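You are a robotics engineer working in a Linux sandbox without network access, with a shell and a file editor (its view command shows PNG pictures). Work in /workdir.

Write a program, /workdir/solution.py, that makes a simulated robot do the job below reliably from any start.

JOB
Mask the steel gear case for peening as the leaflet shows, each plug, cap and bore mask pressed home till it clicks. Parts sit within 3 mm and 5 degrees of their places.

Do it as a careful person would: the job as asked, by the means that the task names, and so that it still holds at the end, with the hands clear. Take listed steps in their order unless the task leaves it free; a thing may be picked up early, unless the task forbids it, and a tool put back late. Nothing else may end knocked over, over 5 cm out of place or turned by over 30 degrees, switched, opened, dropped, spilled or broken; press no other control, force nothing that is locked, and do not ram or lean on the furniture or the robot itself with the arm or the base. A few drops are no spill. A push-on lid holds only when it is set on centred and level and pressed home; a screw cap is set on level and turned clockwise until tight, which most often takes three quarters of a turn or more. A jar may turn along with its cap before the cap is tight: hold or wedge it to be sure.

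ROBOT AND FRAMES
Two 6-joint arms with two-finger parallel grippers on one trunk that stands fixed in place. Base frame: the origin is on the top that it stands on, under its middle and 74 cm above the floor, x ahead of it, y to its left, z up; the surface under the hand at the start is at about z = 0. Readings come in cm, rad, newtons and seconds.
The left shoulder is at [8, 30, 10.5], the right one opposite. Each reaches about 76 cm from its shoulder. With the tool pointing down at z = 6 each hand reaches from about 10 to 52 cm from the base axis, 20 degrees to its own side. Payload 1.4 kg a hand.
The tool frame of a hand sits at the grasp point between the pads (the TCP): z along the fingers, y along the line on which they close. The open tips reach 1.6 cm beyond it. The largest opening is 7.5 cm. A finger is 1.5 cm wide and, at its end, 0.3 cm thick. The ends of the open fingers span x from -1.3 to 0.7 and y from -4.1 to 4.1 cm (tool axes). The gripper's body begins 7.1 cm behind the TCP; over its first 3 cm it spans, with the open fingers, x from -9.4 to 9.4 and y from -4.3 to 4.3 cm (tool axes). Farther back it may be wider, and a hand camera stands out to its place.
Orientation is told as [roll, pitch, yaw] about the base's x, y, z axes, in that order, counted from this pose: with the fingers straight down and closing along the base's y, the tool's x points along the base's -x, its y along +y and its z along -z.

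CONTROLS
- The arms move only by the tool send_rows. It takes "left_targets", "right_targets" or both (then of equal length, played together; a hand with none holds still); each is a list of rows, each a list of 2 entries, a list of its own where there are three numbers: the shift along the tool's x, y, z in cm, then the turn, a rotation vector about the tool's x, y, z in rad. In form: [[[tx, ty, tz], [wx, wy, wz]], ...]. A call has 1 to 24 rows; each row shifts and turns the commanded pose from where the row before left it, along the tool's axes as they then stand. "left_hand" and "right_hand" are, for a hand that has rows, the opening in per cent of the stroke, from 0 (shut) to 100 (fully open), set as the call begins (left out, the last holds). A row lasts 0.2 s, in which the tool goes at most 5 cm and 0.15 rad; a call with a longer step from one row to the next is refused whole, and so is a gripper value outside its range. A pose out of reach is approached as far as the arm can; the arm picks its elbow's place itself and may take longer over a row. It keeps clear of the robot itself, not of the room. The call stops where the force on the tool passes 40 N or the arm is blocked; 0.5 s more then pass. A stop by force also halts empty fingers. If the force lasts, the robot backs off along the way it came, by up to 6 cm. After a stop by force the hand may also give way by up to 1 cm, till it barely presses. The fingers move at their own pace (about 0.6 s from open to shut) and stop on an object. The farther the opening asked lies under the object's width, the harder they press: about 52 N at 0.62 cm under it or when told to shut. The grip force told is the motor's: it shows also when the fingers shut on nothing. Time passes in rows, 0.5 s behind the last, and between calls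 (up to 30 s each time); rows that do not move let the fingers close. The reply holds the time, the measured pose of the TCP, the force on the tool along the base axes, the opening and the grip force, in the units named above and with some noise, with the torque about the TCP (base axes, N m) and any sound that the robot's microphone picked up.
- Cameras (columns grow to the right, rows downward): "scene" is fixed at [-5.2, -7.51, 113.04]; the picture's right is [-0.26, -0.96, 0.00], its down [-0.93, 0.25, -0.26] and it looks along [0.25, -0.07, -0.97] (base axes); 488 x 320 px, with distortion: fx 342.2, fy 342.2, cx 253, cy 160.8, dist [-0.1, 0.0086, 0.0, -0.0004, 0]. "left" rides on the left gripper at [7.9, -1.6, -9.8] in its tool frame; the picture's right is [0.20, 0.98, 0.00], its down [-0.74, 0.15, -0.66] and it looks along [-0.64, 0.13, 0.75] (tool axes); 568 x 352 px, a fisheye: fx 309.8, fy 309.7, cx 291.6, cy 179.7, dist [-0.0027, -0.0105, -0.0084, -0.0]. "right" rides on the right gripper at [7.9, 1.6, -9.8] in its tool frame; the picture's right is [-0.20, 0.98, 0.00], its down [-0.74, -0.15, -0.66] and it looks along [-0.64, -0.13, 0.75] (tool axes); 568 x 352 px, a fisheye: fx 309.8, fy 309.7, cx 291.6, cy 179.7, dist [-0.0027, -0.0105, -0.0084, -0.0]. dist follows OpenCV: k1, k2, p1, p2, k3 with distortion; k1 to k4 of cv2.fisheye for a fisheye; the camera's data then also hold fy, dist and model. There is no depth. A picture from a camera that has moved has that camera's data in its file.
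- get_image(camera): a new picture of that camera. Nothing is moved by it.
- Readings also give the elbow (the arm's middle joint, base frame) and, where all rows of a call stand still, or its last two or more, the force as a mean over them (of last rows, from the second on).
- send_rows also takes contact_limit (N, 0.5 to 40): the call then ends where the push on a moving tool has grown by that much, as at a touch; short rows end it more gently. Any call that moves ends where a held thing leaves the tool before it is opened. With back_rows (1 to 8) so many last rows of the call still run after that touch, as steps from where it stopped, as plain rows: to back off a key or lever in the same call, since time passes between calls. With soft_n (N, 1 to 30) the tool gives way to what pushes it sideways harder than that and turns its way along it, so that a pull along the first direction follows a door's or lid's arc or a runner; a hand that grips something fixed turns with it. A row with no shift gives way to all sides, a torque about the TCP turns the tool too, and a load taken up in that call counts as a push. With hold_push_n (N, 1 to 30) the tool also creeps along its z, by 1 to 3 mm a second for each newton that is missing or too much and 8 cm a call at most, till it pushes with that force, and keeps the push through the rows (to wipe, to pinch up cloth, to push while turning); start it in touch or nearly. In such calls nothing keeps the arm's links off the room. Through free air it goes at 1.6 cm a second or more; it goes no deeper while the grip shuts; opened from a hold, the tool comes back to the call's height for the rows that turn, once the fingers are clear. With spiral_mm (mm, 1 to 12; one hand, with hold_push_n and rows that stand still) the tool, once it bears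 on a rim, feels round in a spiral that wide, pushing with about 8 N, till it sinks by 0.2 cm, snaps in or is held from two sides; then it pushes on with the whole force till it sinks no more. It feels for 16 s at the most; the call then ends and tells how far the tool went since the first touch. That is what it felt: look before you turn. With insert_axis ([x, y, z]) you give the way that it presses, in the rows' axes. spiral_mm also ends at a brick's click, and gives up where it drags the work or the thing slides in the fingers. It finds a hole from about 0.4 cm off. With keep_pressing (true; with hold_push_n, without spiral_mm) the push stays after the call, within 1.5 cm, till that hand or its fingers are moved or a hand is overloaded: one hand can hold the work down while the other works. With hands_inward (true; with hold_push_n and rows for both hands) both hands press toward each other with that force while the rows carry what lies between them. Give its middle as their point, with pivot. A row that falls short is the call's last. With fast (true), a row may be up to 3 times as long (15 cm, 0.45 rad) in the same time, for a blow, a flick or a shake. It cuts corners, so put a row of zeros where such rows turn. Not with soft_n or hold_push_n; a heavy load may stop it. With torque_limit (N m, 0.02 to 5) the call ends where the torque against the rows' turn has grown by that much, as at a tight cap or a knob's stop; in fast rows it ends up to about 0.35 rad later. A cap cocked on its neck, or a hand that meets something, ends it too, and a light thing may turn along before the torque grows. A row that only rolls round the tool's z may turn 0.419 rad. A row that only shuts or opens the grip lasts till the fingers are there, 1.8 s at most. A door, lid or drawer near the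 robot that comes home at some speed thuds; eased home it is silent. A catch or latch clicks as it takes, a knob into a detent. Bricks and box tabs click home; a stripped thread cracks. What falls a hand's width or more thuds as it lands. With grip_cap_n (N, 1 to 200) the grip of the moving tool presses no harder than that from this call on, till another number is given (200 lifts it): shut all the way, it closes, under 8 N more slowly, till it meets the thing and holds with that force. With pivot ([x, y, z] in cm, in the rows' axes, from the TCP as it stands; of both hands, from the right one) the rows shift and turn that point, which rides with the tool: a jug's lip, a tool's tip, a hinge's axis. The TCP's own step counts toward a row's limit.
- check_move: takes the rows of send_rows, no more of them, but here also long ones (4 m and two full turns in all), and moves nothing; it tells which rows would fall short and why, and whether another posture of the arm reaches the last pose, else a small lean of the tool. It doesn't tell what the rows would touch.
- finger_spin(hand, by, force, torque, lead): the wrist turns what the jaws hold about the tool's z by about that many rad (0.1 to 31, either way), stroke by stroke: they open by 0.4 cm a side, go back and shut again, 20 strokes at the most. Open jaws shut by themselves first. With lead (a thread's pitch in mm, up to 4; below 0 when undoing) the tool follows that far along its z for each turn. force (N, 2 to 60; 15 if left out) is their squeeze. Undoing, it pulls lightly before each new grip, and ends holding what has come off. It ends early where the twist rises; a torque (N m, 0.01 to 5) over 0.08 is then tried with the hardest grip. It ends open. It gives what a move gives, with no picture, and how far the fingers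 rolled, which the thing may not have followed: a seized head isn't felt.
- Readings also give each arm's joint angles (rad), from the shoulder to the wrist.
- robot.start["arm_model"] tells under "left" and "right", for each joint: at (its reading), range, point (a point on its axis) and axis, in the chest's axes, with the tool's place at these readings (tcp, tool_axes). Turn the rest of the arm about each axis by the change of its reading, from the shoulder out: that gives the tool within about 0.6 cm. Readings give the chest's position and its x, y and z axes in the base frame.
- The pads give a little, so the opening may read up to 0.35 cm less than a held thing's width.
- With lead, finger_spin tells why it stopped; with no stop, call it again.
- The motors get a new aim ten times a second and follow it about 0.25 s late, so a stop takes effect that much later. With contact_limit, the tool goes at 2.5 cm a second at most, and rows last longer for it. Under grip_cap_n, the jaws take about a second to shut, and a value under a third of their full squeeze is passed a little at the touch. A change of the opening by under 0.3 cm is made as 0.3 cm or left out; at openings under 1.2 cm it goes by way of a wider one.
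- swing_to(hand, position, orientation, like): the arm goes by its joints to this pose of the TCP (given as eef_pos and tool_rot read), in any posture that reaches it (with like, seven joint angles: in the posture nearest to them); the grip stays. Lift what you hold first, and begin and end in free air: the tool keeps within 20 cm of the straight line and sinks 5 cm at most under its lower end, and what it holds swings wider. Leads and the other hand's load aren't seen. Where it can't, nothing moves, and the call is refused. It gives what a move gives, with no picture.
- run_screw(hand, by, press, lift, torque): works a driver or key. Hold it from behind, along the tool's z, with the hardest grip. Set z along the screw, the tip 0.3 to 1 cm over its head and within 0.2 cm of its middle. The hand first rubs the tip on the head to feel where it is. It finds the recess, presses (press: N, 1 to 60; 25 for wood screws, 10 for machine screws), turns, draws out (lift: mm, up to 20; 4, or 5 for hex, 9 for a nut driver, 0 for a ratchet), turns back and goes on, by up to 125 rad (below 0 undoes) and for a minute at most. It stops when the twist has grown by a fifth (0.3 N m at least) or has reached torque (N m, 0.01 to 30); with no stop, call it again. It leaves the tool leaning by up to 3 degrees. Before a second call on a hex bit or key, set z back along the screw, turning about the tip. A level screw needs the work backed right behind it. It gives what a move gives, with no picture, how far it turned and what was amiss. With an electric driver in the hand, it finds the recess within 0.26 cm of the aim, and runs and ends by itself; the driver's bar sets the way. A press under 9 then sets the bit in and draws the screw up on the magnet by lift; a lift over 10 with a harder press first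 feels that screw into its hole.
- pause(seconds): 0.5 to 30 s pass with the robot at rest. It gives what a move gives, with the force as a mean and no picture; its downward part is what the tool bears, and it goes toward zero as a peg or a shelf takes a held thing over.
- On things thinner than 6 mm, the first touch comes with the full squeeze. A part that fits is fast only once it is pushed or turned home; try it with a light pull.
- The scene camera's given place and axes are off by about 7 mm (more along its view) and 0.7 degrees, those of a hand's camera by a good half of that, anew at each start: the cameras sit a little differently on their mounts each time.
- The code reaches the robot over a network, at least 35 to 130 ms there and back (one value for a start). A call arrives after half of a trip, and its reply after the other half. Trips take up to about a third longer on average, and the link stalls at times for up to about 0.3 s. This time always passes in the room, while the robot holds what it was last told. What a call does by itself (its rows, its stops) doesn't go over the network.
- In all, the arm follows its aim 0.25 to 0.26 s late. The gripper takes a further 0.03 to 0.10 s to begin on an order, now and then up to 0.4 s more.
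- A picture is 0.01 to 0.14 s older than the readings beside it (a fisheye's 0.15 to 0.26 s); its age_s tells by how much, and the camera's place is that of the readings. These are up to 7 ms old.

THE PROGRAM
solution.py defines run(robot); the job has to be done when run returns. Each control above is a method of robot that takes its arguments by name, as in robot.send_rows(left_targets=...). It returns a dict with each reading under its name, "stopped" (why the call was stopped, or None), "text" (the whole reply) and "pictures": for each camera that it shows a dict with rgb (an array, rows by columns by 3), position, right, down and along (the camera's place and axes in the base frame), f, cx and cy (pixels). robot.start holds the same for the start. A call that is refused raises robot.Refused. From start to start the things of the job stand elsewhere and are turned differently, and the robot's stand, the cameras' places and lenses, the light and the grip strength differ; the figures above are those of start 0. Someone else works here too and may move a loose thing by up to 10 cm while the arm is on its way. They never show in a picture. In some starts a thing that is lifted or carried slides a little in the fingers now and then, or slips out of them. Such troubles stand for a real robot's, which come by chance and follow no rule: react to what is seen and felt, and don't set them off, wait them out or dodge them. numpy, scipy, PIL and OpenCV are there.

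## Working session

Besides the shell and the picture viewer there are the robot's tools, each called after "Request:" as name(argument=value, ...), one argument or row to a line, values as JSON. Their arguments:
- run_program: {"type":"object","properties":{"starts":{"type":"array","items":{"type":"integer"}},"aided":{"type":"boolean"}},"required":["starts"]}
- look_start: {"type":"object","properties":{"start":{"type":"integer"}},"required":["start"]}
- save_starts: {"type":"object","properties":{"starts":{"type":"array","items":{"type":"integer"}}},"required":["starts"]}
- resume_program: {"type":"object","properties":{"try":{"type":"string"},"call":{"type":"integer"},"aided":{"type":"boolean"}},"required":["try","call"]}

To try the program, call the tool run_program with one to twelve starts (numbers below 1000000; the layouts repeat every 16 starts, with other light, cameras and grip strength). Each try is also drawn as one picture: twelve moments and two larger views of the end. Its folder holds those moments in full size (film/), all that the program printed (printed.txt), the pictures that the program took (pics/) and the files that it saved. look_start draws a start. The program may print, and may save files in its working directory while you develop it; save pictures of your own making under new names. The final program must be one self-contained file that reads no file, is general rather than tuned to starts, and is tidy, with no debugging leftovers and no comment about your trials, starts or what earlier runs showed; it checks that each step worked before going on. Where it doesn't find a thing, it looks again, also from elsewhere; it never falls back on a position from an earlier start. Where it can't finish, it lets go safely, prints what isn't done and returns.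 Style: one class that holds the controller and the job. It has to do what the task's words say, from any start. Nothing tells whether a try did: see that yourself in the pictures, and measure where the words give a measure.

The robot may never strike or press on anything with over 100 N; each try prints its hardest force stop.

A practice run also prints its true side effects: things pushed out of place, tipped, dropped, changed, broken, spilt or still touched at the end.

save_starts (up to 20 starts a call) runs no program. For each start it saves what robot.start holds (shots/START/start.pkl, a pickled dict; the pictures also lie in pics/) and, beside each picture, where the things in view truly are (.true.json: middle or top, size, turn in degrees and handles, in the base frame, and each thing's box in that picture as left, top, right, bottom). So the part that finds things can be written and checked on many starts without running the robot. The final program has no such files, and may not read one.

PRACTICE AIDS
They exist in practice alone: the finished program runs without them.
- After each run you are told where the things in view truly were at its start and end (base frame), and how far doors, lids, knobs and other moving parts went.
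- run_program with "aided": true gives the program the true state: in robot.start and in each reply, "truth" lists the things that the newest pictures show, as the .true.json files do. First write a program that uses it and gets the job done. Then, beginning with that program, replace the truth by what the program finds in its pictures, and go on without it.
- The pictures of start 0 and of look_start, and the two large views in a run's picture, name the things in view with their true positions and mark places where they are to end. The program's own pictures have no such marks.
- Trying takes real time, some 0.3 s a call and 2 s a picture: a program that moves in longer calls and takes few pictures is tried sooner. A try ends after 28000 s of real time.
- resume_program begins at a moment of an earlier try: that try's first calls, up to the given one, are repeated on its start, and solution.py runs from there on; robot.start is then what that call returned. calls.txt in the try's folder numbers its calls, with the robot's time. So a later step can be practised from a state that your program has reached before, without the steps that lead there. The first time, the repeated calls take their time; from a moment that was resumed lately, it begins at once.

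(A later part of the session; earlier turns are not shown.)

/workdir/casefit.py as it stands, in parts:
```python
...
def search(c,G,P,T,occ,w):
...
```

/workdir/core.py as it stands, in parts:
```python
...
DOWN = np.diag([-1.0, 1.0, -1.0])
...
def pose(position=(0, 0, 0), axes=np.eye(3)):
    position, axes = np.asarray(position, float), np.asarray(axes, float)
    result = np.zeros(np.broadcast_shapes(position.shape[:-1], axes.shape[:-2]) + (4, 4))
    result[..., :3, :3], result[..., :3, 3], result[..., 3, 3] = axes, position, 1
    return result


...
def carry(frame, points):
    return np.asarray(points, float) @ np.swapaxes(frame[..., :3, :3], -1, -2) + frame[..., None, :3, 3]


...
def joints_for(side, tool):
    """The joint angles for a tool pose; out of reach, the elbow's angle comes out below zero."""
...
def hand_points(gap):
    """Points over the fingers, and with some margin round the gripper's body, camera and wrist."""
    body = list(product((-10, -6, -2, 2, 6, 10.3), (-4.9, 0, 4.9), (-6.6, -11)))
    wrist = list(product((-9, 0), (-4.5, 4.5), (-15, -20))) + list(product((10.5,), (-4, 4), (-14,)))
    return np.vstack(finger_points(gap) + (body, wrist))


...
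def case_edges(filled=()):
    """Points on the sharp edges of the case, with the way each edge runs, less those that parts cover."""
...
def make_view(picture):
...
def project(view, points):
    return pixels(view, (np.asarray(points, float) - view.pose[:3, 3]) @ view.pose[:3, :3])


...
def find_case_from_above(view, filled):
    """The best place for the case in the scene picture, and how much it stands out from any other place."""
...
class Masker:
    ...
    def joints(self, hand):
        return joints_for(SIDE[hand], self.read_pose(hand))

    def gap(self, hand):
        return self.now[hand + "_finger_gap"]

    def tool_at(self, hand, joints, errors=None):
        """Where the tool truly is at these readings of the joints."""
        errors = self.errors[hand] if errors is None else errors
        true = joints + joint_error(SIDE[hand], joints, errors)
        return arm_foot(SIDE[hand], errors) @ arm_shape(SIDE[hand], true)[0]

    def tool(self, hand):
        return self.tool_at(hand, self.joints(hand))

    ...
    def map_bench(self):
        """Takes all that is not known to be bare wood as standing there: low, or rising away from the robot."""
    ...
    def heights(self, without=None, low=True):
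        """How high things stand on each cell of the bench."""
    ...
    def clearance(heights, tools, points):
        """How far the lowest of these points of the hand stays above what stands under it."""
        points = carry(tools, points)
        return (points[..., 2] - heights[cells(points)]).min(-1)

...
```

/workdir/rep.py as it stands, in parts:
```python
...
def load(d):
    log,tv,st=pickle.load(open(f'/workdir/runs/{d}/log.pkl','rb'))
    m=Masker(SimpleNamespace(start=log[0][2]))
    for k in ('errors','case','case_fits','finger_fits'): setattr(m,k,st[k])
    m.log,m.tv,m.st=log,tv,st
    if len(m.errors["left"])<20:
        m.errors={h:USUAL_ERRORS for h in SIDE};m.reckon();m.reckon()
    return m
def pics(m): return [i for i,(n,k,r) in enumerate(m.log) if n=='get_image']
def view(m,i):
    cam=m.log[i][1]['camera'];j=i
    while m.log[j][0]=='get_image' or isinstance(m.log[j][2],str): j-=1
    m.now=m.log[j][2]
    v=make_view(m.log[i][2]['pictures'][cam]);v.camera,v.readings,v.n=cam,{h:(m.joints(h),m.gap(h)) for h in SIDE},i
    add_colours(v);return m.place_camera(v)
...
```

Request:
run_program(
  starts=[33,35,36,37,39,40,41,44],
)

```text
start 33: the program ran to its end; ended at 2125 s after 1671 calls; force stops 1, the hardest at 40 N; side effects: none; picture: runs/018_start33/film.png
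truly, at the start (base frame, cm): large bore mask middle [29.9, 33.4, 1.7], turned -5.0 degrees; small bore mask middle [32.3, -64.1, 1.7], turned -175.0 degrees; red masking plug middle [45.1, -9.6, 0.7], turned 163.0 degrees; red masking plug middle [10.9, -41.9, 0.7], turned -175.0 degrees; red masking plug middle [25.8, -54.5, 0.7], turned 150.0 degrees; yellow masking plug middle [47.2, -14.4, 1.0], turned 39.0 degrees; yellow masking plug middle [47.6, -0.8, 1.0], turned 51.0 degrees; yellow masking plug middle [16.4, -12.0, 1.0], turned -141.0 degrees; yellow masking plug middle [43.8, -47.9, 1.0], turned -122.0 degrees; blue masking cap middle [37.7, 23.7, 0.7], turned -155.0 degrees; blue masking cap middle [39.1, 27.7, 0.7], turned 15.0 degrees; blue masking cap middle [33.7, -50.5, 0.7], turned -179.0 degrees; blue masking cap middle [19.5, -24.5, 0.7], turned 68.0 degrees; white masking cap middle [44.1, -39.6, 0.9], turned -173.0 degrees; mask holder middle [31.5, -41.5, 1.2], turned -90.0 degrees; steel gear case middle [32.5, -16.0, 2.5], turned -90.0 degrees
truly, at the end (base frame, cm): large bore mask middle [35.6, -14.8, 3.8], turned -107.0 degrees; small bore mask middle [35.0, -24.7, 3.8], turned -98.0 degrees; red masking plug middle [42.1, -13.1, 3.4], turned 44.0 degrees; red masking plug middle [28.8, -21.1, 3.4], turned -167.0 degrees; red masking plug middle [41.8, -17.5, 3.4], turned 139.0 degrees; red masking plug middle [29.3, -12.3, 3.4], turned -27.0 degrees; red masking plug middle [28.5, -25.5, 3.4], turned 44.0 degrees; red masking plug middle [41.3, -26.3, 3.4], turned 99.0 degrees; yellow masking plug middle [29.1, -16.7, 3.4], turned -105.0 degrees; yellow masking plug middle [32.5, -30.7, 3.4], turned 72.0 degrees; yellow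 masking plug middle [38.1, -7.8, 3.4], turned -47.0 degrees; yellow masking plug middle [41.6, -21.9, 3.4], turned 73.0 degrees; blue masking cap middle [41.0, -30.7, 4.3], turned 105.0 degrees; blue masking cap middle [28.3, -29.9, 4.3], turned 66.0 degrees; blue masking cap middle [42.4, -8.7, 4.3], turned 117.0 degrees; blue masking cap middle [29.6, -7.9, 4.3], turned 69.0 degrees
Trouble: the right hand caught the red plug askew.
Trouble: the left hand caught the red plug askew.
Trouble: the right hand caught the red plug askew.
Trouble: the left hand caught the yellow plug askew.
Trouble: the right arm did not get through: stopped (right hand): the force on the tool passed its limit at 40 N (the readings are from after the stop); the commanded pose is now the measured one.
Trouble: the case is not where it was.
Trouble: no free way for the left hand.
Trouble: the right hand caught the yellow plug askew.
The case is masked.

start 35: the program ran to its end; ended at 2003 s after 1549 calls; force stops 1, the hardest at 40 N; side effects: none; picture: runs/018_start35/film.png
truly, at the start (base frame, cm): large bore mask middle [24.5, 15.0, 1.7], turned -6.0 degrees; small bore mask middle [38.5, -44.6, 1.7], turned -90.0 degrees; red masking plug middle [45.4, 8.3, 0.7], turned 92.0 degrees; red masking plug middle [42.5, 19.2, 0.7], turned 21.0 degrees; red masking plug middle [27.8, -64.4, 0.7], turned -84.0 degrees; red masking plug middle [34.7, -50.8, 0.7], turned 151.0 degrees; red masking plug middle [45.5, -51.9, 0.7], turned 142.0 degrees; yellow masking plug middle [43.3, -8.6, 1.0], turned 133.0 degrees; yellow masking plug middle [26.7, 23.0, 1.0], turned -160.0 degrees; yellow masking plug middle [16.3, -19.8, 1.0], turned 76.0 degrees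; yellow masking plug middle [46.6, -65.3, 1.0], turned -9.0 degrees; blue masking cap middle [35.2, -9.2, 0.6], turned 179.0 degrees; blue masking cap middle [43.3, 0.9, 0.7], turned -13.0 degrees; blue masking cap middle [16.7, -52.3, 0.6], turned 175.0 degrees; blue masking cap middle [44.3, -24.0, 0.7], turned -141.0 degrees; white masking cap middle [20.0, 4.8, 0.9], turned -54.0 degrees
truly, at the end (base frame, cm): large bore mask middle [32.5, -21.5, 3.8], turned -130.0 degrees; small bore mask middle [32.5, -31.4, 3.8], turned 22.0 degrees; red masking plug middle [38.9, -32.6, 3.4], turned 107.0 degrees; red masking plug middle [38.9, -19.4, 3.4], turned -163.0 degrees; red masking plug middle [26.1, -28.2, 3.4], turned -78.0 degrees; red masking plug middle [26.1, -19.4, 3.4], turned 75.0 degrees; red masking plug middle [26.1, -32.6, 3.4], turned 75.0 degrees; red masking plug middle [38.9, -23.8, 3.4], turned 74.0 degrees; yellow masking plug middle [26.1, -23.8, 3.4], turned -104.0 degrees; yellow masking plug middle [34.6, -14.4, 3.4], turned 91.0 degrees; yellow masking plug middle [30.4, -37.6, 3.4], turned 76.0 degrees; yellow masking plug middle [38.9, -28.2, 3.4], turned -105.0 degrees; blue masking cap middle [38.9, -37.0, 4.3], turned 98.0 degrees; blue masking cap middle [26.1, -37.0, 4.3], turned -116.0 degrees; blue masking cap middle [26.1, -15.0, 4.3], turned 160.0 degrees; blue masking cap middle [38.9, -15.0, 4.3], turned -127.0 degrees
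Trouble: the right hand caught the red plug askew.
Trouble: the fingers do not get down to a yellow plug.
Trouble: the right hand caught the yellow plug askew.
The case is masked.

start 36: the program ran to its end; ended at 1791 s after 1497 calls; force stops 1, the hardest at 46 N; side effects: mk case was pushed out of place; picture: runs/018_start36/film.png
truly, at the start (base frame, cm): large bore mask middle [46.0, 20.8, 1.7], turned -26.0 degrees; small bore mask middle [20.0, -62.5, 1.7], turned 13.0 degrees; red masking plug middle [18.0, -18.6, 0.7], turned 140.0 degrees; red masking plug middle [45.7, -3.3, 0.7], turned 38.0 degrees; red masking plug middle [31.1, 24.8, 0.7], turned 162.0 degrees; red masking plug middle [45.1, -49.0, 0.7], turned -134.0 degrees; red masking plug middle [46.4, -27.6, 0.7], turned -16.0 degrees; red masking plug middle [25.2, -33.6, 0.7], turned -121.0 degrees; yellow masking plug middle [17.7, 10.2, 1.0], turned 32.0 degrees; yellow masking plug middle [16.6, 28.2, 1.0], turned 62.0 degrees; yellow masking plug middle [46.4, -15.5, 1.0], turned 52.0 degrees; yellow masking plug middle [17.0, -55.1, 1.0], turned -76.0 degrees; blue masking cap middle [42.9, 9.9, 0.7], turned -8.0 degrees; blue masking cap middle [37.7, 14.8, 2.3], turned 142.0 degrees; blue masking cap middle [21.8, -29.1, 0.7], turned -162.0 degrees; blue masking cap middle [19.6, -25.1, 0.7], turned 19.0 degrees
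truly, at the end (base frame, cm): large bore mask middle [36.9, -16.4, 3.8], turned -102.0 degrees; small bore mask middle [35.9, -26.2, 3.8], turned 177.0 degrees; red masking plug middle [29.4, -26.8, 3.4], turned -111.0 degrees; red masking plug middle [43.0, -19.3, 3.4], turned -160.0 degrees; red masking plug middle [43.5, -14.9, 3.4], turned 29.0 degrees; red masking plug middle [30.7, -13.7, 3.4], turned 30.0 degrees; red masking plug middle [42.2, -28.1, 3.4], turned -69.0 degrees; red masking plug middle [29.9, -22.4, 3.4], turned 70.0 degrees; yellow masking plug middle [30.3, -18.1, 3.4], turned 72.0 degrees; yellow masking plug middle [39.7, -9.5, 3.4], turned 70.0 degrees; yellow masking plug middle [33.2, -32.2, 3.4], turned 130.0 degrees; yellow masking plug middle [42.6, -23.7, 3.4], turned 120.0 degrees; blue masking cap middle [29.0, -31.2, 4.3], turned 61.0 degrees; blue masking cap middle [41.7, -32.4, 4.3], turned 168.0 degrees; blue masking cap middle [31.1, -9.3, 4.3], turned 70.0 degrees; blue masking cap middle [43.9, -10.6, 4.3], turned 97.0 degrees
Trouble: the right hand caught the red plug askew.
Trouble: the left hand caught the red plug askew.
Trouble: the right arm did not get through: stopped (right hand): the force on the tool passed its limit at 46 N (the readings are from after the stop); the commanded pose is now the measured one.
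Trouble: the case is not where it was.
Trouble: no free way for the left hand.
Trouble: the right hand caught the yellow plug askew.
Trouble: the fingers do not get down to a blue cap.
Trouble: lost sight of a white cap.
The case is masked.

start 37: the program ran to its end; ended at 1786 s after 1373 calls; force stops 2, the hardest at 41 N; side effects: none; picture: runs/018_start37/film.png
truly, at the start (base frame, cm): large bore mask middle [31.5, 15.4, 1.7], turned 94.0 degrees; small bore mask middle [35.0, -75.9, 1.7], turned -180.0 degrees; red masking plug middle [41.1, 9.3, 0.7], turned -76.0 degrees; red masking plug middle [10.4, 7.6, 0.7], turned -175.0 degrees; red masking plug middle [14.7, 13.4, 0.7], turned -179.0 degrees; red masking plug middle [16.0, -55.9, 0.7], turned 126.0 degrees; red masking plug middle [45.9, -48.3, 0.7], turned -57.0 degrees; red masking plug middle [12.1, -43.7, 0.7], turned 68.0 degrees; yellow masking plug middle [39.6, -8.5, 1.0], turned -84.0 degrees; yellow masking plug middle [11.8, -7.7, 1.0], turned 126.0 degrees; yellow masking plug middle [45.3, -38.0, 1.0], turned -36.0 degrees; yellow masking plug middle [28.6, -61.4, 1.0], turned -101.0 degrees; blue masking cap middle [37.9, -0.5, 0.6], turned -50.0 degrees; blue masking cap middle [28.1, 22.7, 0.7], turned -47.0 degrees; blue masking cap middle [26.2, -67.1, 0.7], turned 0.0 degrees; blue masking cap middle [31.9, -45.4, 2.2], turned 57.0 degrees
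truly, at the end (base frame, cm): large bore mask middle [32.5, -21.5, 3.8], turned 37.0 degrees; small bore mask middle [32.5, -31.4, 3.8], turned -119.0 degrees; red masking plug middle [26.1, -32.6, 3.4], turned 74.0 degrees; red masking plug middle [38.9, -23.8, 3.4], turned -156.0 degrees; red masking plug middle [38.9, -19.4, 3.4], turned -165.0 degrees; red masking plug middle [38.9, -32.6, 3.4], turned 112.0 degrees; red masking plug middle [26.1, -28.2, 3.4], turned 74.0 degrees; red masking plug middle [26.1, -19.4, 3.4], turned -106.0 degrees; yellow masking plug middle [34.6, -14.4, 3.4], turned 75.0 degrees; yellow masking plug middle [26.1, -23.8, 3.4], turned 75.0 degrees; yellow masking plug middle [38.9, -28.2, 3.4], turned 75.0 degrees; yellow masking plug middle [30.4, -37.6, 3.4], turned 74.0 degrees; blue masking cap middle [38.9, -37.0, 4.3], turned 144.0 degrees; blue masking cap middle [26.1, -37.0, 4.3], turned 68.0 degrees; blue masking cap middle [26.1, -15.0, 4.3], turned 121.0 degrees; white masking cap middle [30.4, -14.4, 3.9], turned -135.0 degrees
Trouble: the right hand caught the red plug askew.
Trouble: no blue cap where one seemed to be.
The case is masked.

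start 39: the program ran to its end; ended at 2115 s after 1527 calls; force stops 0; side effects: none; picture: runs/018_start39/film.png
truly, at the start (base frame, cm): large bore mask middle [39.4, 21.6, 1.7], turned 128.0 degrees; small bore mask middle [44.5, -65.4, 1.7], turned 80.0 degrees; red masking plug middle [47.5, 3.0, 0.7], turned 145.0 degrees; red masking plug middle [18.2, -29.6, 0.7], turned 25.0 degrees; red masking plug middle [9.4, -4.2, 0.7], turned 164.0 degrees; red masking plug middle [42.4, -60.0, 0.7], turned -117.0 degrees; red masking plug middle [45.7, -53.2, 0.7], turned -49.0 degrees; red masking plug middle [46.6, -43.4, 0.7], turned -7.0 degrees; yellow masking plug middle [13.7, -17.3, 1.0], turned -26.0 degrees; yellow masking plug middle [48.1, -16.7, 1.0], turned 164.0 degrees; yellow masking plug middle [18.2, -41.7, 1.0], turned 29.0 degrees; blue masking cap middle [27.6, -9.9, 0.7], turned 85.0 degrees; blue masking cap middle [18.2, 4.4, 0.7], turned 4.0 degrees; blue masking cap middle [26.7, -57.1, 2.3], turned 170.0 degrees; blue masking cap middle [40.1, -43.4, 0.7], turned -169.0 degrees; white masking cap middle [18.0, -19.3, 0.9], turned 166.0 degrees
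truly, at the end (base frame, cm): large bore mask middle [32.5, -21.5, 3.8], turned -51.0 degrees; small bore mask middle [32.5, -31.4, 3.8], turned 138.0 degrees; red masking plug middle [38.9, -32.6, 3.4], turned 114.0 degrees; red masking plug middle [38.9, -23.8, 3.4], turned 105.0 degrees; red masking plug middle [26.1, -32.6, 3.4], turned 44.0 degrees; red masking plug middle [26.1, -19.4, 3.4], turned 108.0 degrees; red masking plug middle [38.9, -19.4, 3.4], turned -2.0 degrees; red masking plug middle [26.1, -28.2, 3.4], turned -75.0 degrees; yellow masking plug middle [34.6, -14.4, 3.4], turned 75.0 degrees; yellow masking plug middle [26.1, -23.8, 3.4], turned -103.0 degrees; yellow masking plug middle [38.9, -28.2, 3.4], turned 125.0 degrees; yellow masking plug middle [30.4, -37.6, 3.4], turned 74.0 degrees; blue masking cap middle [26.1, -37.0, 4.3], turned -69.0 degrees; blue masking cap middle [38.9, -37.0, 4.3], turned 146.0 degrees; blue masking cap middle [26.1, -15.0, 4.3], turned -67.0 degrees; blue masking cap middle [38.9, -15.0, 4.3], turned -169.0 degrees
Trouble: the right hand caught the red plug askew.
Trouble: the right hand caught the yellow plug askew.
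The case is masked.

start 40: the program ran to its end; ended at 165 s after 140 calls; force stops 0; side effects: none; picture: runs/018_start40/film.png
truly, at the start (base frame, cm): large bore mask middle [21.8, 22.3, 1.7], turned -90.0 degrees; small bore mask middle [41.2, -67.5, 1.7], turned -122.0 degrees; red masking plug middle [42.5, 9.7, 0.7], turned 86.0 degrees; red masking plug middle [27.7, 10.1, 0.7], turned 145.0 degrees; red masking plug middle [43.3, -5.7, 0.7], turned -102.0 degrees; red masking plug middle [15.4, -45.2, 0.7], turned -158.0 degrees; red masking plug middle [40.7, -48.7, 0.7], turned 167.0 degrees; red masking plug middle [21.6, -43.8, 0.7], turned 87.0 degrees; yellow masking plug middle [45.2, -9.9, 1.0], turned -1.0 degrees; yellow masking plug middle [15.9, -30.1, 1.0], turned 113.0 degrees; yellow masking plug middle [48.3, -54.8, 1.0], turned -23.0 degrees; yellow masking plug middle [20.6, -38.5, 1.0], turned 157.0 degrees; blue masking cap middle [40.0, 16.9, 0.7], turned -60.0 degrees; blue masking cap middle [44.2, -18.3, 0.7], turned -3.0 degrees; blue masking cap middle [31.6, -59.6, 0.7], turned -179.0 degrees; blue masking cap middle [25.8, -61.1, 0.7], turned 78.0 degrees
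truly, at the end (base frame, cm): large bore mask middle [21.8, 22.3, 1.7], turned -90.0 degrees; small bore mask middle [41.2, -67.5, 1.7], turned -122.0 degrees; red masking plug middle [15.4, -45.2, 0.7], turned -158.0 degrees; red masking plug middle [40.7, -48.7, 0.7], turned 167.0 degrees; red masking plug middle [21.6, -43.8, 0.7], turned 87.0 degrees; yellow masking plug middle [45.2, -9.9, 1.0], turned -1.0 degrees; yellow masking plug middle [15.9, -30.1, 1.0], turned 113.0 degrees; yellow masking plug middle [48.3, -54.8, 1.0], turned -23.0 degrees; yellow masking plug middle [20.6, -38.5, 1.0], turned 157.0 degrees; blue masking cap middle [44.2, -18.3, 0.7], turned -3.0 degrees; blue masking cap middle [31.6, -59.6, 0.7], turned -179.0 degrees; blue masking cap middle [25.8, -61.1, 0.7], turned 78.0 degrees; white masking cap middle [41.5, -60.6, 0.9], turned 102.0 degrees; mask holder middle [31.5, -51.5, 1.2], turned -90.0 degrees; steel gear case middle [32.5, -26.0, 2.5], turned -90.0 degrees; mask holder middle [31.5, -0.5, 1.2], turned -90.0 degrees
Trouble: the left camera could not make out the case and the fingers.
Not fitted: large bore mask, small bore mask, red plug, red plug, red plug, red plug, red plug, red plug, yellow plug, yellow plug, yellow plug, yellow plug, blue cap, blue cap, blue cap, blue cap, white cap, white cap.

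start 41: the program ran to its end; ended at 1920 s after 1497 calls; force stops 0; side effects: none; picture: runs/018_start41/film.png
truly, at the start (base frame, cm): large bore mask middle [28.4, 25.7, 1.7], turned -70.0 degrees; small bore mask middle [51.8, -59.1, 1.7], turned 174.0 degrees; red masking plug middle [47.5, -14.7, 0.7], turned 152.0 degrees; red masking plug middle [15.3, -27.4, 0.7], turned -120.0 degrees; red masking plug middle [32.8, 12.4, 0.7], turned 19.0 degrees; red masking plug middle [51.1, -49.6, 0.7], turned -154.0 degrees; red masking plug middle [47.8, -39.9, 0.7], turned -120.0 degrees; yellow masking plug middle [11.4, 12.9, 1.0], turned -178.0 degrees; yellow masking plug middle [20.9, 6.6, 1.0], turned -35.0 degrees; yellow masking plug middle [16.5, -45.9, 1.0], turned -63.0 degrees; yellow masking plug middle [44.8, -20.7, 1.0], turned 166.0 degrees; blue masking cap middle [20.4, 0.7, 0.7], turned 91.0 degrees; blue masking cap middle [42.1, 3.1, 0.7], turned -99.0 degrees; blue masking cap middle [43.2, -28.0, 0.7], turned 180.0 degrees; blue masking cap middle [26.1, -42.0, 0.7], turned 140.0 degrees; white masking cap middle [41.2, -1.6, 0.9], turned 46.0 degrees
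truly, at the end (base frame, cm): large bore mask middle [32.5, -21.5, 3.8], turned 89.0 degrees; small bore mask middle [32.5, -31.4, 3.8], turned -161.0 degrees; red masking plug middle [26.1, -32.6, 3.4], turned 74.0 degrees; red masking plug middle [38.9, -19.4, 3.4], turned -175.0 degrees; red masking plug middle [26.1, -28.2, 3.4], turned 77.0 degrees; red masking plug middle [26.1, -19.4, 3.4], turned 76.0 degrees; red masking plug middle [38.9, -32.6, 3.4], turned 149.0 degrees; red masking plug middle [38.9, -23.8, 3.4], turned 84.0 degrees; yellow masking plug middle [34.6, -14.4, 3.4], turned -74.0 degrees; yellow masking plug middle [38.9, -28.2, 3.4], turned -95.0 degrees; yellow masking plug middle [30.4, -37.6, 3.4], turned 75.0 degrees; yellow masking plug middle [26.1, -23.8, 3.4], turned 76.0 degrees; blue masking cap middle [26.1, -15.0, 4.3], turned -159.0 degrees; blue masking cap middle [38.9, -15.0, 4.3], turned -18.0 degrees; blue masking cap middle [26.1, -37.0, 4.3], turned 67.0 degrees; blue masking cap middle [38.9, -37.0, 4.3], turned -26.0 degrees
Trouble: the red plug does not lie in the fingers as it should.
Trouble: the right camera does not make out the red plug in the other hand.
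The case is masked.

start 44: the program ran to its end; ended at 2559 s after 1895 calls; force stops 2, the hardest at 42 N; side effects: none; picture: runs/018_start44/film.png
truly, at the start (base frame, cm): large bore mask middle [34.2, 26.6, 1.7], turned -39.0 degrees; small bore mask middle [17.0, -24.2, 1.7], turned -15.0 degrees; red masking plug middle [14.1, -17.8, 0.7], turned -102.0 degrees; red masking plug middle [31.8, 16.7, 0.7], turned 47.0 degrees; red masking plug middle [45.0, -5.9, 0.7], turned -78.0 degrees; red masking plug middle [18.8, -11.1, 0.7], turned -21.0 degrees; red masking plug middle [40.8, -65.2, 0.7], turned -82.0 degrees; red masking plug middle [16.1, -46.2, 0.7], turned 168.0 degrees; yellow masking plug middle [43.6, 0.5, 1.0], turned -115.0 degrees; yellow masking plug middle [44.8, -13.3, 1.0], turned -15.0 degrees; yellow masking plug middle [45.0, -18.1, 1.0], turned 159.0 degrees; yellow masking plug middle [44.9, -53.4, 1.0], turned -176.0 degrees; blue masking cap middle [22.2, 8.8, 0.7], turned 176.0 degrees; blue masking cap middle [23.0, 2.2, 0.7], turned -114.0 degrees; blue masking cap middle [30.2, -60.4, 0.7], turned 111.0 degrees; blue masking cap middle [39.9, -47.7, 0.7], turned 40.0 degrees
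truly, at the end (base frame, cm): large bore mask middle [32.5, -16.5, 3.8], turned 45.0 degrees; small bore mask middle [32.5, -26.4, 3.8], turned 46.0 degrees; red masking plug middle [38.9, -18.8, 3.4], turned 45.0 degrees; red masking plug middle [38.9, -14.4, 3.4], turned -156.0 degrees; red masking plug middle [38.9, -27.6, 3.4], turned -75.0 degrees; red masking plug middle [26.1, -27.6, 3.4], turned 76.0 degrees; red masking plug middle [26.1, -14.4, 3.4], turned 78.0 degrees; red masking plug middle [26.1, -23.2, 3.4], turned -109.0 degrees; yellow masking plug middle [38.9, -23.2, 3.4], turned 74.0 degrees; yellow masking plug middle [34.6, -9.4, 3.4], turned 74.0 degrees; yellow masking plug middle [26.1, -18.8, 3.4], turned 78.0 degrees; yellow masking plug middle [30.4, -32.6, 3.4], turned 75.0 degrees; blue masking cap middle [26.1, -10.0, 4.3], turned 51.0 degrees; blue masking cap middle [26.1, -32.0, 4.3], turned 75.0 degrees; blue masking cap middle [38.9, -10.0, 4.3], turned 34.0 degrees; blue masking cap middle [38.9, -32.0, 4.3], turned 153.0 degrees
Trouble: the fingers do not get down to a blue cap.
Trouble: a blue cap shows differently in each picture.
Trouble: lost sight of a blue cap.
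Trouble: the fingers do not get down to a blue cap.
Trouble: lost sight of a blue cap.
Trouble: the fingers do not get down to a blue cap.
Trouble: the white cap does not go into its seat.
Trouble: the case is not where it was.
Trouble: the right camera does not make out the white cap in the other hand.
The case is masked.
```

```bash
cd /workdir; for s in 33 36; do echo == $s; grep -B16 -A6 -m1 'did not get through' runs/018_start$s/notes.txt | cut -c1-200; done; echo == 40; cut -c1-150 runs/018_start40/notes.txt | head -50
```

```text
== 33
   shut right 1.03 22.3 [-0.09 -0.    0.87]
[788 t=908 real=1112] pass_on right
   track 792 yellow 0.03 share 0.92 hits 81 sq 0.95 moved [ 0.02 -0.05  0.01] turn 1 mid [15.58  6.72  7.54] tilt 36
   held foot [-0.11 -0.02  0.84] axis [ 1.   -0.   -0.04]
   track 799 yellow 0.25 share 0.98 hits 63 sq 0.95 moved [ 0.27 -0.01  0.04] turn 1 mid [15.9   6.71  7.59] tilt 37
   settle 3 [ 0.09 -0.    0.21]
   shut left 3.36 0.0 None
!! the left hand caught the yellow plug askew
[804 t=925 real=1136] back_off
[806 t=927 real=1138] pass_on right
   track 813 yellow 0.03 share 0.88 hits 77 sq 0.95 moved [ 0.02 -0.05  0.01] turn 1 mid [16.08  6.86  7.73] tilt 36
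   held foot [-0.11 -0.02  0.84] axis [ 1.   -0.   -0.04]
   track 820 yellow 0.25 share 0.97 hits 63 sq 0.95 moved [ 0.45 -0.01  0.05] turn 1 mid [16.5   6.84  7.75] tilt 37
   settle 3 [-0.09  0.3  -0.22]
   shut left 1.37 13.9 [0.57 0.   3.51]
   reply 829 swing_to stopped (right hand): the force on the tool passed its limit at 40 N (the readings are from after the stop); the commanded pose is now the measured one ['stopped (right hand): th
!! the right arm did not get through: stopped (right hand): the force on the tool passed its limit at 40 N (the readings are from after the stop); the commanded pose is now the measured one
[829 t=952 real=1170] back_off
[830 t=953 real=1171] fit left
   case 834 left None
[834 t=958 real=1178] back_off
!! the case is not where it was
[838 t=962 real=1184] back_off
== 36
   shut right 0.53 15.8 [-0.04 -0.    0.81]
[574 t=699 real=867] pass_on right
   track 578 red 0.03 share 1.00 hits 72 sq 0.98 moved [ 0.04 -0.06 -0.03] turn 1 mid [15.9   6.94  7.06] tilt 38
   held foot [-0.11 -0.02  0.79] axis [ 1.    0.   -0.01]
   track 584 red 0.25 share 0.80 hits 41 sq 0.98 moved [ 0.15 -0.06 -0.07] turn 1 mid [16.05  6.88  7.  ] tilt 38
   settle 1 [0.01 0.02 0.  ]
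   shut left 2.76 0.1 None
!! the left hand caught the red plug askew
[587 t=714 real=882] back_off
[589 t=716 real=884] pass_on right
   track 595 red 0.03 share 1.00 hits 72 sq 0.98 moved [ 0.04 -0.06 -0.03] turn 1 mid [16.18  6.93  7.76] tilt 38
   held foot [-0.11 -0.02  0.79] axis [ 1.    0.   -0.01]
   track 601 red 0.25 share 0.90 hits 37 sq 0.98 moved [ 0.35 -0.1  -0.07] turn 1 mid [16.49  6.81  7.67] tilt 38
   settle 2 [ 0.1   0.01 -0.07]
   shut left 1.11 13.0 [0.47 0.   3.3 ]
   reply 609 swing_to stopped (right hand): the force on the tool passed its limit at 46 N (the readings are from after the stop); the commanded pose is now the measured one ['stopped (right hand): th
!! the right arm did not get through: stopped (right hand): the force on the tool passed its limit at 46 N (the readings are from after the stop); the commanded pose is now the measured one
[609 t=739 real=907] back_off
[610 t=740 real=908] fit left
   case 615 left None
[615 t=745 real=915] back_off
!! the case is not where it was
[619 t=749 real=921] back_off
== 40
[0 t=0 real=0] prepare
   case 7 left None
   case 7 left None
   case 10 left None
   case 10 left None
   case 13 left None
   case 13 left None
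   case 19 left None
   case 19 left None
   case 22 left None
   case 22 left None
   case 26 left None
   case 26 left None
   case 31 left None
   case 31 left None
   case 34 left None
   case 34 left None
   case 37 left None
   case 37 left None
   case 40 left None
   case 40 left None
   case 44 left None
   case 44 left None
   case 48 left None
   case 48 left None
!! the left camera could not make out the case and the fingers
[48 t=58 real=87] back_off
[48 t=58 real=87] prepare
   case 56 left None
   case 56 left None
   case 59 left None
   case 59 left None
   case 62 left None
   case 62 left None
   case 65 left None
   case 65 left None
   case 68 left None
   case 68 left None
   case 72 left None
   case 72 left None
   case 75 left None
   case 75 left None
   case 78 left None
   case 78 left None
   case 81 left None
   case 81 left None
   case 84 left None
   case 84 left None
   case 87 left None
   case 87 left None
```

```bash
cd /workdir && cat > t40.py <<'E'
from rep import *
m=load('018_start40');P=pics(m);ims=[]
v=view(m,P[0]);c,r=find_case_from_above(v,set());print(c[:3,3],np.degrees(np.arctan2(c[1,0],c[0,0])),r)
a=v.rgb.copy()
for u in project(v,carry(c,case_edges()[0])): a[int(u[1])%320,int(u[0])%488]=(255,0,0)
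cv2.imwrite('tmp/a.png',cv2.resize(np.hstack([v.rgb,a]),None,fx=1.5,fy=1.5,interpolation=cv2.INTER_CUBIC)[...,::-1])
E
python3 t40.py
```

```text
[ 5.8 32.5  0. ] 177.5 1.094303
```

View /workdir/tmp/a.png

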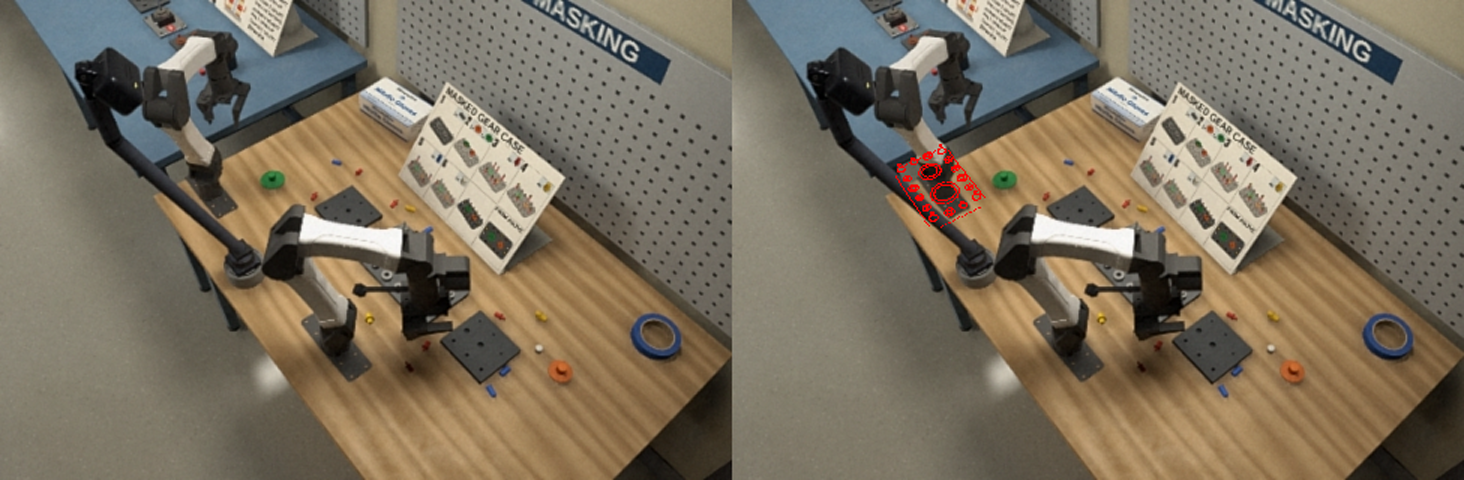

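```bash
cd /workdir && cat > t41.py <<'E'
from rep import *
import glob
for d in sorted(glob.glob('runs/01[68]_start*')):
    log=pickle.load(open(d+'/log.pkl','rb'))[0];out=[]
    P=[log[0][2]['pictures']['scene']]+[r['pictures']['scene'] for n,k,r in log if n=='get_image' and k['camera']=='scene'][:1]
    for p in P:
        v=make_view(p);v.pose=v.told;c,r=find_case_from_above(v,set());out.append('%s %.2f'%(c[:2,3].round(0),r))
    print(d[5:],v.told[:3,3].round(0),out)
E
python3 t41.py; python3 - <<'E'
import pickle,glob,numpy as np
for d in sorted(glob.glob('/workdir/shots/*'),key=lambda s:int(s.split('/')[-1]))[:16]:
    p=pickle.load(open(d+'/start.pkl','rb'))['pictures']['scene'];print(d.split('/')[-1],np.round(p['position']),end='; ')
E
```

```text
016_start16 [-15.   2. 146.] ['[ 32. -24.] 1.38', '[ 32. -24.] 2.05']
016_start18 [ -5. -23. 113.] ['[ 32. -25.] 1.26', '[ 32. -25.] 2.08']
016_start19 [  2. -27. 113.] ['[ 33. -30.] 1.42', '[ 33. -30.] 2.11']
016_start22 [-18. -40. 147.] ['[ 27. -25.] 2.03', '[ 27. -25.] 1.74']
016_start26 [-25.  70. 118.] ['[32.  3.] 1.58', '[32.  3.] 1.94']
016_start27 [ 10.   9. 113.] ['[33. 13.] 2.11', '[33. 13.] 2.11']
016_start29 [ -1.   2. 110.] ['[ 33. -17.] 2.14', '[ 33. -17.] 2.12']
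016_start31 [-22.  36.  79.] ['[ 33. -21.] 2.10', '[ 33. -21.] 2.01']
018_start33 [ -8. -34. 150.] ['[ 32. -16.] 1.56', '[ 32. -16.] 2.13']
018_start35 [ -6. -28. 111.] ['[ 33. -26.] 1.83', '[ 33. -26.] 1.96']
018_start36 [ -5. -15. 110.] ['[ 34. -16.] 2.28', '[ 34. -16.] 2.27']
018_start37 [  1. -28. 118.] ['[ 32. -26.] 1.67', '[ 32. -26.] 2.23']
018_start39 [  5. -16. 118.] ['[ 33. -26.] 2.08', '[ 33. -26.] 2.07']
018_start40 [-27. -88. 125.] ['[ 32. -24.] 1.82', '[ 6. 32.] 1.09']
018_start41 [-22.  46.  78.] ['[ 30. -23.] 1.86', '[ 30. -23.] 1.81']
018_start44 [  2. -19. 115.] ['[ 32. -20.] 1.68', '[ 32. -20.] 2.22']
0 [ -5.  -8. 113.]; 1 [  4. -30. 117.]; 2 [ -1. -21. 114.]; 3 [ -2. -56. 143.]; 4 [ -5.   6. 107.]; 5 [-10.  -3.  62.]; 6 [-16. -82.  89.]; 7 [  6.  14. 112.]; 8 [-28. -88. 125.]; 9 [  4. -25. 116.]; 10 [-20.  54.  85.]; 11 [  0.  22. 111.]; 12 [-19. -22. 145.]; 13 [ -1.   7. 109.]; 14 [-12. -40. 118.]; 15 [-11. -48. 141.]; 
```

```bash
cd /workdir && cat > t42.py <<'E'
from rep import *
for d,n in (('018_start33',829),('018_start36',609)):
    m=load(d);print(d)
    m.case=pose([32.5,-16,0],m.case[:3,:3]); m.votes=m.st['votes'];m.map_bench();m.filled=set(range(8));H=m.heights()
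    for i in range(n-4,n+1):
        name,k,r=m.log[i];m.now=r
        T=m.tool('right');pts=carry(T,hand_points(m.gap('right')))
        print(i,name,k.get('position') and np.round(k['position'],1),'j',m.joints('right'),'tcp',T[:3,3],'z',T[:3,2],'x',T[:3,0],'clear %.1f'%m.clearance(H,T,hand_points(m.gap('right'))),'F',r['right_ft_force'])
        if name=='swing_to':
            G=pose(k['position'],Rotation.from_euler('xyz',k['orientation']).as_matrix()@DOWN);jg=joints_for(-1,G);print('   goal j',jg)
            path=np.linspace(j0,jg,15);print('   clear',m.clearance(H,m.tool_at('right',path),hand_points(2)).round(1));print('   share',(m.joints('right')-j0)/(jg-j0))
        j0=m.joints('right')
E
python3 t42.py
```

```text
018_start33
825 send_rows None j [0.82 0.44 1.91 0.85 0.91 1.49] tcp [17.08  5.9   7.17] z [-0.59  0.5  -0.63] x [-0.48  0.4   0.78] clear 3.1 F [-1.2, -1.7, 0.3]
826 send_rows None j [0.75 0.5  1.85 1.01 0.99 1.31] tcp [18.12  4.56  7.92] z [-0.66  0.52 -0.55] x [-0.43  0.34  0.84] clear 1.4 F [-14.2, 7.8, 2.6]
827 send_rows None j [0.71 0.51 1.85 1.   0.98 1.3 ] tcp [19.63  4.    7.69] z [-0.63  0.54 -0.56] x [-0.43  0.35  0.83] clear 1.3 F [-11.0, 10.8, 6.3]
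828 send_rows None j [0.69 0.5  1.85 0.98 0.92 1.32] tcp [20.54  3.5   6.81] z [-0.59  0.53 -0.61] x [-0.46  0.4   0.79] clear -2.5 F [-10.0, 14.2, 6.8]
829 swing_to [ 18.2 -40.3  12.5] j [0.67 0.47 1.88 0.98 0.95 1.22] tcp [20.67  2.49  7.57] z [-0.58  0.56 -0.59] x [-0.5   0.32  0.81] clear -2.1 F [-3.1, -0.6, 1.0]
   goal j [-0.7  -0.35  2.1   1.3   0.   -0.  ]
   clear [-2.5  0.4 -0.5  1.5  3.4  3.6  4.1  4.6  6.3  6.   8.4  8.8  9.7 10.6 11.2]
   share [ 0.02  0.03  0.12 -0.   -0.03  0.07]
018_start36
605 send_rows None j [0.82 0.45 1.9  0.86 0.93 1.51] tcp [17.01  6.03  7.19] z [-0.6   0.5  -0.62] x [-0.48  0.4   0.78] clear 1.9 F [0.8, 0.0, 0.5]
606 send_rows None j [0.75 0.52 1.84 1.02 1.   1.33] tcp [18.34  4.49  7.61] z [-0.65  0.51 -0.56] x [-0.44  0.35  0.83] clear 1.3 F [-12.2, 4.5, 0.1]
607 send_rows None j [0.74 0.51 1.84 1.   1.01 1.34] tcp [18.67  4.52  7.68] z [-0.64  0.53 -0.55] x [-0.43  0.35  0.83] clear 1.2 F [-13.4, 16.2, 5.7]
608 send_rows None j [0.69 0.52 1.83 0.99 0.93 1.33] tcp [21.01  3.48  6.57] z [-0.58  0.53 -0.61] x [-0.48  0.39  0.79] clear -2.7 F [-10.6, 9.9, 6.9]
609 swing_to [ 18.2 -40.3  12.5] j [0.61 0.47 1.88 0.97 0.94 1.14] tcp [22.34  1.25  7.16] z [-0.53  0.59 -0.61] x [-0.58  0.27  0.77] clear -1.0 F [-4.2, -1.7, 0.1]
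   goal j [-0.7  -0.35  2.1   1.3  -0.   -0.  ]
   clear [-2.7  0.2 -0.6  1.4  3.2  3.4  4.   3.7  6.1  5.7  8.2  8.7  9.6 10.5 11. ]
   share [ 0.06  0.05  0.16 -0.06 -0.01  0.14]
```

```bash
cd /workdir && cat st.py | head -30; python3 st.py 018; cat > t43.py <<'E'
import re,glob,numpy as np
rows=[]
for f in sorted(glob.glob('runs/018*/notes.txt')):
    L=open(f).read().split('\n');kind=None
    for i,l in enumerate(L):
        if '] fetch' in l: kind=l.split()[-1]
        if '] pass_on' in l and kind in('red','yellow'):
            seg=[]
            for x in L[i+1:]:
                if x.startswith('['): break
                seg.append(x)
            s=[x for x in seg if 'settle' in x];h=[x for x in seg if 'shut' in x];t=[x for x in seg if ' 0.25 ' in x and 'track' in x];g=[x for x in seg if 'held foot' in x]
            if s and h: rows.append((f[9:16],kind,'ASKEW' if 'None' in h[0] else 'ok',s[0].split('settle')[1],re.search(r'moved (\[.*?\])',t[0]).group(1),g[0][12:],h[0].split(None,2)[2]))
for r in rows:
    if r[2]=='ASKEW': print(*r)
print(len(rows))
for r in rows[::6]: print(*r)
E
python3 t43.py
```

```text
import re,sys,glob,collections
S=collections.defaultdict(list)
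for f in sorted(glob.glob(f'runs/{sys.argv[1]}_start*/notes.txt')):
    kind=None;cur=None
    for l in open(f):
        m=re.match(r'\[(\d+) .*\] (\w+) ?(\w+)?',l)
        if m:
            if cur is not None: S[kind].append(f.split('start')[1].split('/')[0]+':'+cur); cur=None
            if m[2]=='fetch': kind=m[3]
            if m[2]=='fit': cur=''
        if cur is not None:
            if 'dipped False' in l: cur+='.'
            if 'dipped True' in l: cur+='d'
            if 'pressed False' in l: cur+='x'
            if 'pressed True' in l: cur+='P'
            if "'heard: pop" in l: cur+='^'
            if l.startswith('!!'): cur+='!'
    if cur is not None: S[kind].append(f.split('start')[1].split('/')[0]+':'+cur)
for k,v in S.items():
    c=collections.Counter(x.split(':')[1] for x in v)
    print(k,'dP:',c['dP'],'d:',c['d'],' '.join(x for x in v if x.split(':')[1] not in('dP','d')))
green dP: 7 d: 0 
orange dP: 7 d: 0 
red dP: 33 d: 8 36: 36:! 41:.d
yellow dP: 25 d: 2 33: 33:! 41:.dP
blue dP: 26 d: 0 33:...dP 41:.dP
white dP: 13 d: 0 37:dxdP 44:.....dxdx! 44:
start33 red ASKEW  2 [ 0.   -0.09  0.1 ] [-0.19  0.17 -0.12]  [-0.12  0.03  0.75] axis [ 1.    0.01 -0.01] 2.77 0.1 None
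start33 red ASKEW  1 [0.06 0.11 0.01] [-0.13  0.16 -0.15]  [-0.04  0.03  0.91] axis [ 1.   -0.   -0.01] 2.77 0.1 None
start33 red ASKEW  1 [ 0.05 -0.01  0.1 ] [ 0.12  0.16 -0.14]  [-0.05  0.03  0.9 ] axis [ 1.    0.   -0.01] 2.75 0.0 None
start33 red ASKEW  2 [0.01 0.08 0.03] [ 0.03  0.14 -0.03]  [-0.19  0.04  0.8 ] axis [ 1.    0.02 -0.02] 2.75 0.0 None
start33 red ASKEW  1 [0.06 0.09 0.09] [ 0.15 -0.14 -0.09]  [ 0.11 -0.01  1.01] axis [ 0.93 -0.    0.36] 2.75 0.1 None
start33 red ASKEW  2 [ 0.05  0.02 -0.01] [ 0.07  0.09 -0.11]  [-0.21  0.01  0.86] axis [ 1.    0.02 -0.01] 2.79 0.2 None
start33 red ASKEW  2 [-0.01 -0.11  0.08] [-0.02  0.25 -0.  ]  [-0.02  0.03  0.78] axis [ 1.    0.05 -0.02] 2.75 0.1 None
start33 red ASKEW  2 [-0.04  0.02  0.08] [0.08 0.09 0.09]  [-0.16  0.03  0.78] axis [ 1.    0.02 -0.02] 2.75 0.0 None
start33 yellow ASKEW  3 [ 0.09 -0.    0.21] [ 0.27 -0.01  0.04]  [-0.11 -0.02  0.84] axis [ 1.   -0.   -0.04] 3.36 0.0 None
start33 yellow ASKEW  1 [-0.04 -0.01  0.14] [-0.22  0.07  0.02]  [-0.04  0.04  0.84] axis [ 1.   -0.02 -0.02] 3.34 0.1 None
start33 yellow ASKEW  1 [0.09 0.02 0.02] [-0.36  0.17 -0.11]  [-0.05  0.03  0.83] axis [ 1.   -0.05 -0.01] 3.34 0.2 None
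start35 red ASKEW  3 [-0.17 -0.08  0.02] [ 0.1   0.27 -0.19]  [0.05 0.05 0.95] axis [1.   0.01 0.01] 2.77 0.0 None
start35 red ASKEW  3 [ 0.09  0.23 -0.01] [ 0.14 -0.11 -0.25]  [-0.12  0.03  0.89] axis [ 1.    0.03 -0.01] 2.73 0.0 None
start35 red ASKEW  2 [-0.02  0.07  0.06] [-0.07  0.03 -0.34]  [-0.19 -0.    0.79] axis [ 1.    0.01 -0.01] 2.81 0.0 None
start35 red ASKEW  2 [-0.1  -0.04 -0.02] [-0.04  0.07 -0.3 ]  [-0.17  0.03  0.95] axis [ 1.    0.01 -0.  ] 2.77 0.0 None
start35 yellow ASKEW  3 [0.37 0.02 0.06] [-0.12  0.14 -0.4 ]  [-0.1  -0.    0.86] axis [ 1.    0.   -0.01] 3.31 0.1 None
start36 red ASKEW  1 [-0.02  0.06  0.01] [-0.07  0.17 -0.06]  [-0.18  0.01  0.81] axis [1. 0. 0.] 2.74 0.1 None
start36 red ASKEW  2 [-0.01  0.03  0.07] [-0.06  0.17  0.1 ]  [-0.25  0.02  0.78] axis [ 1.    0.01 -0.  ] 2.76 0.1 None
start36 red ASKEW  1 [0.01 0.02 0.  ] [ 0.15 -0.06 -0.07]  [-0.11 -0.02  0.79] axis [ 1.    0.   -0.01] 2.76 0.1 None
start36 yellow ASKEW  1 [-0.01  0.04 -0.05] [-0.12  0.21 -0.01]  [-0.13 -0.    0.86] axis [ 1.   -0.   -0.02] 3.3 0.2 None
start37 red ASKEW  1 [-0.07 -0.07  0.04] [ 0.07  0.1  -0.23]  [-0.17  0.01  0.87] axis [1.   0.01 0.01] 2.74 0.1 None
start39 red ASKEW  2 [-0.02 -0.07  0.07] [ 0.13 -0.24 -0.22]  [-0.1   0.04  0.86] axis [1.   0.01 0.01] 2.75 0.1 None
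start39 red ASKEW  3 [-0.31 -0.06  0.02] [-0.02 -0.17 -0.11]  [-0.16  0.05  0.91] axis [1.   0.01 0.02] 2.66 0.0 None
start39 yellow ASKEW  2 [ 0.03 -0.08  0.05] [-0.12 -0.09 -0.12]  [-0.25  0.04  0.86] axis [ 1.   -0.02  0.  ] 3.3 0.0 None
96
start33 red ASKEW  2 [ 0.   -0.09  0.1 ] [-0.19  0.17 -0.12]  [-0.12  0.03  0.75] axis [ 1.    0.01 -0.01] 2.77 0.1 None
start33 red ASKEW  1 [0.06 0.09 0.09] [ 0.15 -0.14 -0.09]  [ 0.11 -0.01  1.01] axis [ 0.93 -0.    0.36] 2.75 0.1 None
start33 red ASKEW  2 [-0.04  0.02  0.08] [0.08 0.09 0.09]  [-0.16  0.03  0.78] axis [ 1.    0.02 -0.02] 2.75 0.0 None
start33 yellow ok  3 [ 0.1  -0.1   0.05] [-0.3   0.12 -0.02]  [-0.04  0.04  0.85] axis [ 1.   -0.02 -0.02] 1.41 7.1 [0.41 0.   3.16]
start35 red ASKEW  3 [ 0.09  0.23 -0.01] [ 0.14 -0.11 -0.25]  [-0.12  0.03  0.89] axis [ 1.    0.03 -0.01] 2.73 0.0 None
start35 red ASKEW  2 [-0.1  -0.04 -0.02] [-0.04  0.07 -0.3 ]  [-0.17  0.03  0.95] axis [ 1.    0.01 -0.  ] 2.77 0.0 None
start35 yellow ok  1 [-0.01 -0.02 -0.09] [-0.11 -0.12 -0.56]  [0.17 0.   0.63] axis [ 1.    0.01 -0.07] 1.36 14.2 [0.48 0.   3.03]
start36 red ok  1 [ 0.03 -0.09  0.09] [-0.02  0.18  0.13]  [-0.24  0.03  0.78] axis [1.   0.01 0.  ] 1.05 15.5 [ 0.58 -0.    3.15]
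start36 yellow ok  1 [ 0.02  0.06 -0.01] [-0.14  0.2   0.06]  [-0.21 -0.    0.88] axis [ 1.    0.01 -0.01] 1.34 12.7 [ 0.47 -0.    2.95]
start37 red ok  1 [-0.02  0.03 -0.05] [-0.09  0.12 -0.35]  [-0.1   0.01  0.88] axis [ 1.   -0.01 -0.  ] 1.05 14.4 [0.45 0.   2.96]
start37 yellow ok  1 [-0.08  0.03  0.09] [-0.19  0.06 -0.29]  [-0.14 -0.    0.76] axis [ 1.   -0.01 -0.04] 1.38 12.1 [0.52 0.   2.81]
start39 red ok  1 [ 0.01 -0.03  0.04] [ 0.01 -0.24 -0.21]  [0.06 0.01 0.81] axis [ 1.    0.02 -0.03] 1.02 19.0 [0.44 0.   2.92]
start39 yellow ok  3 [-0.11 -0.12  0.  ] [-0.17 -0.07 -0.32]  [-0.1   0.01  0.91] axis [ 1.   -0.05 -0.03] 1.41 7.7 [0.56 0.   2.98]
start41 red ok  2 [-0.07  0.09  0.06] [-0.03  0.27 -0.03]  [-0.16  0.03  0.84] axis [ 1.    0.03 -0.02] 1.09 12.4 [0.4  0.   2.92]
start41 yellow ok  3 [-0.06 -0.44 -0.12] [-0.06  0.09 -0.28]  [0.18 0.02 0.56] axis [ 0.98 -0.06  0.21] 1.4 10.2 [0.48 0.   3.14]
start44 red ok  1 [ 0.05  0.02 -0.01] [0.13 0.22 0.09]  [-0.02  0.04  0.91] axis [ 1.    0.02 -0.01] 1.05 16.9 [ 0.33 -0.    2.94]
```

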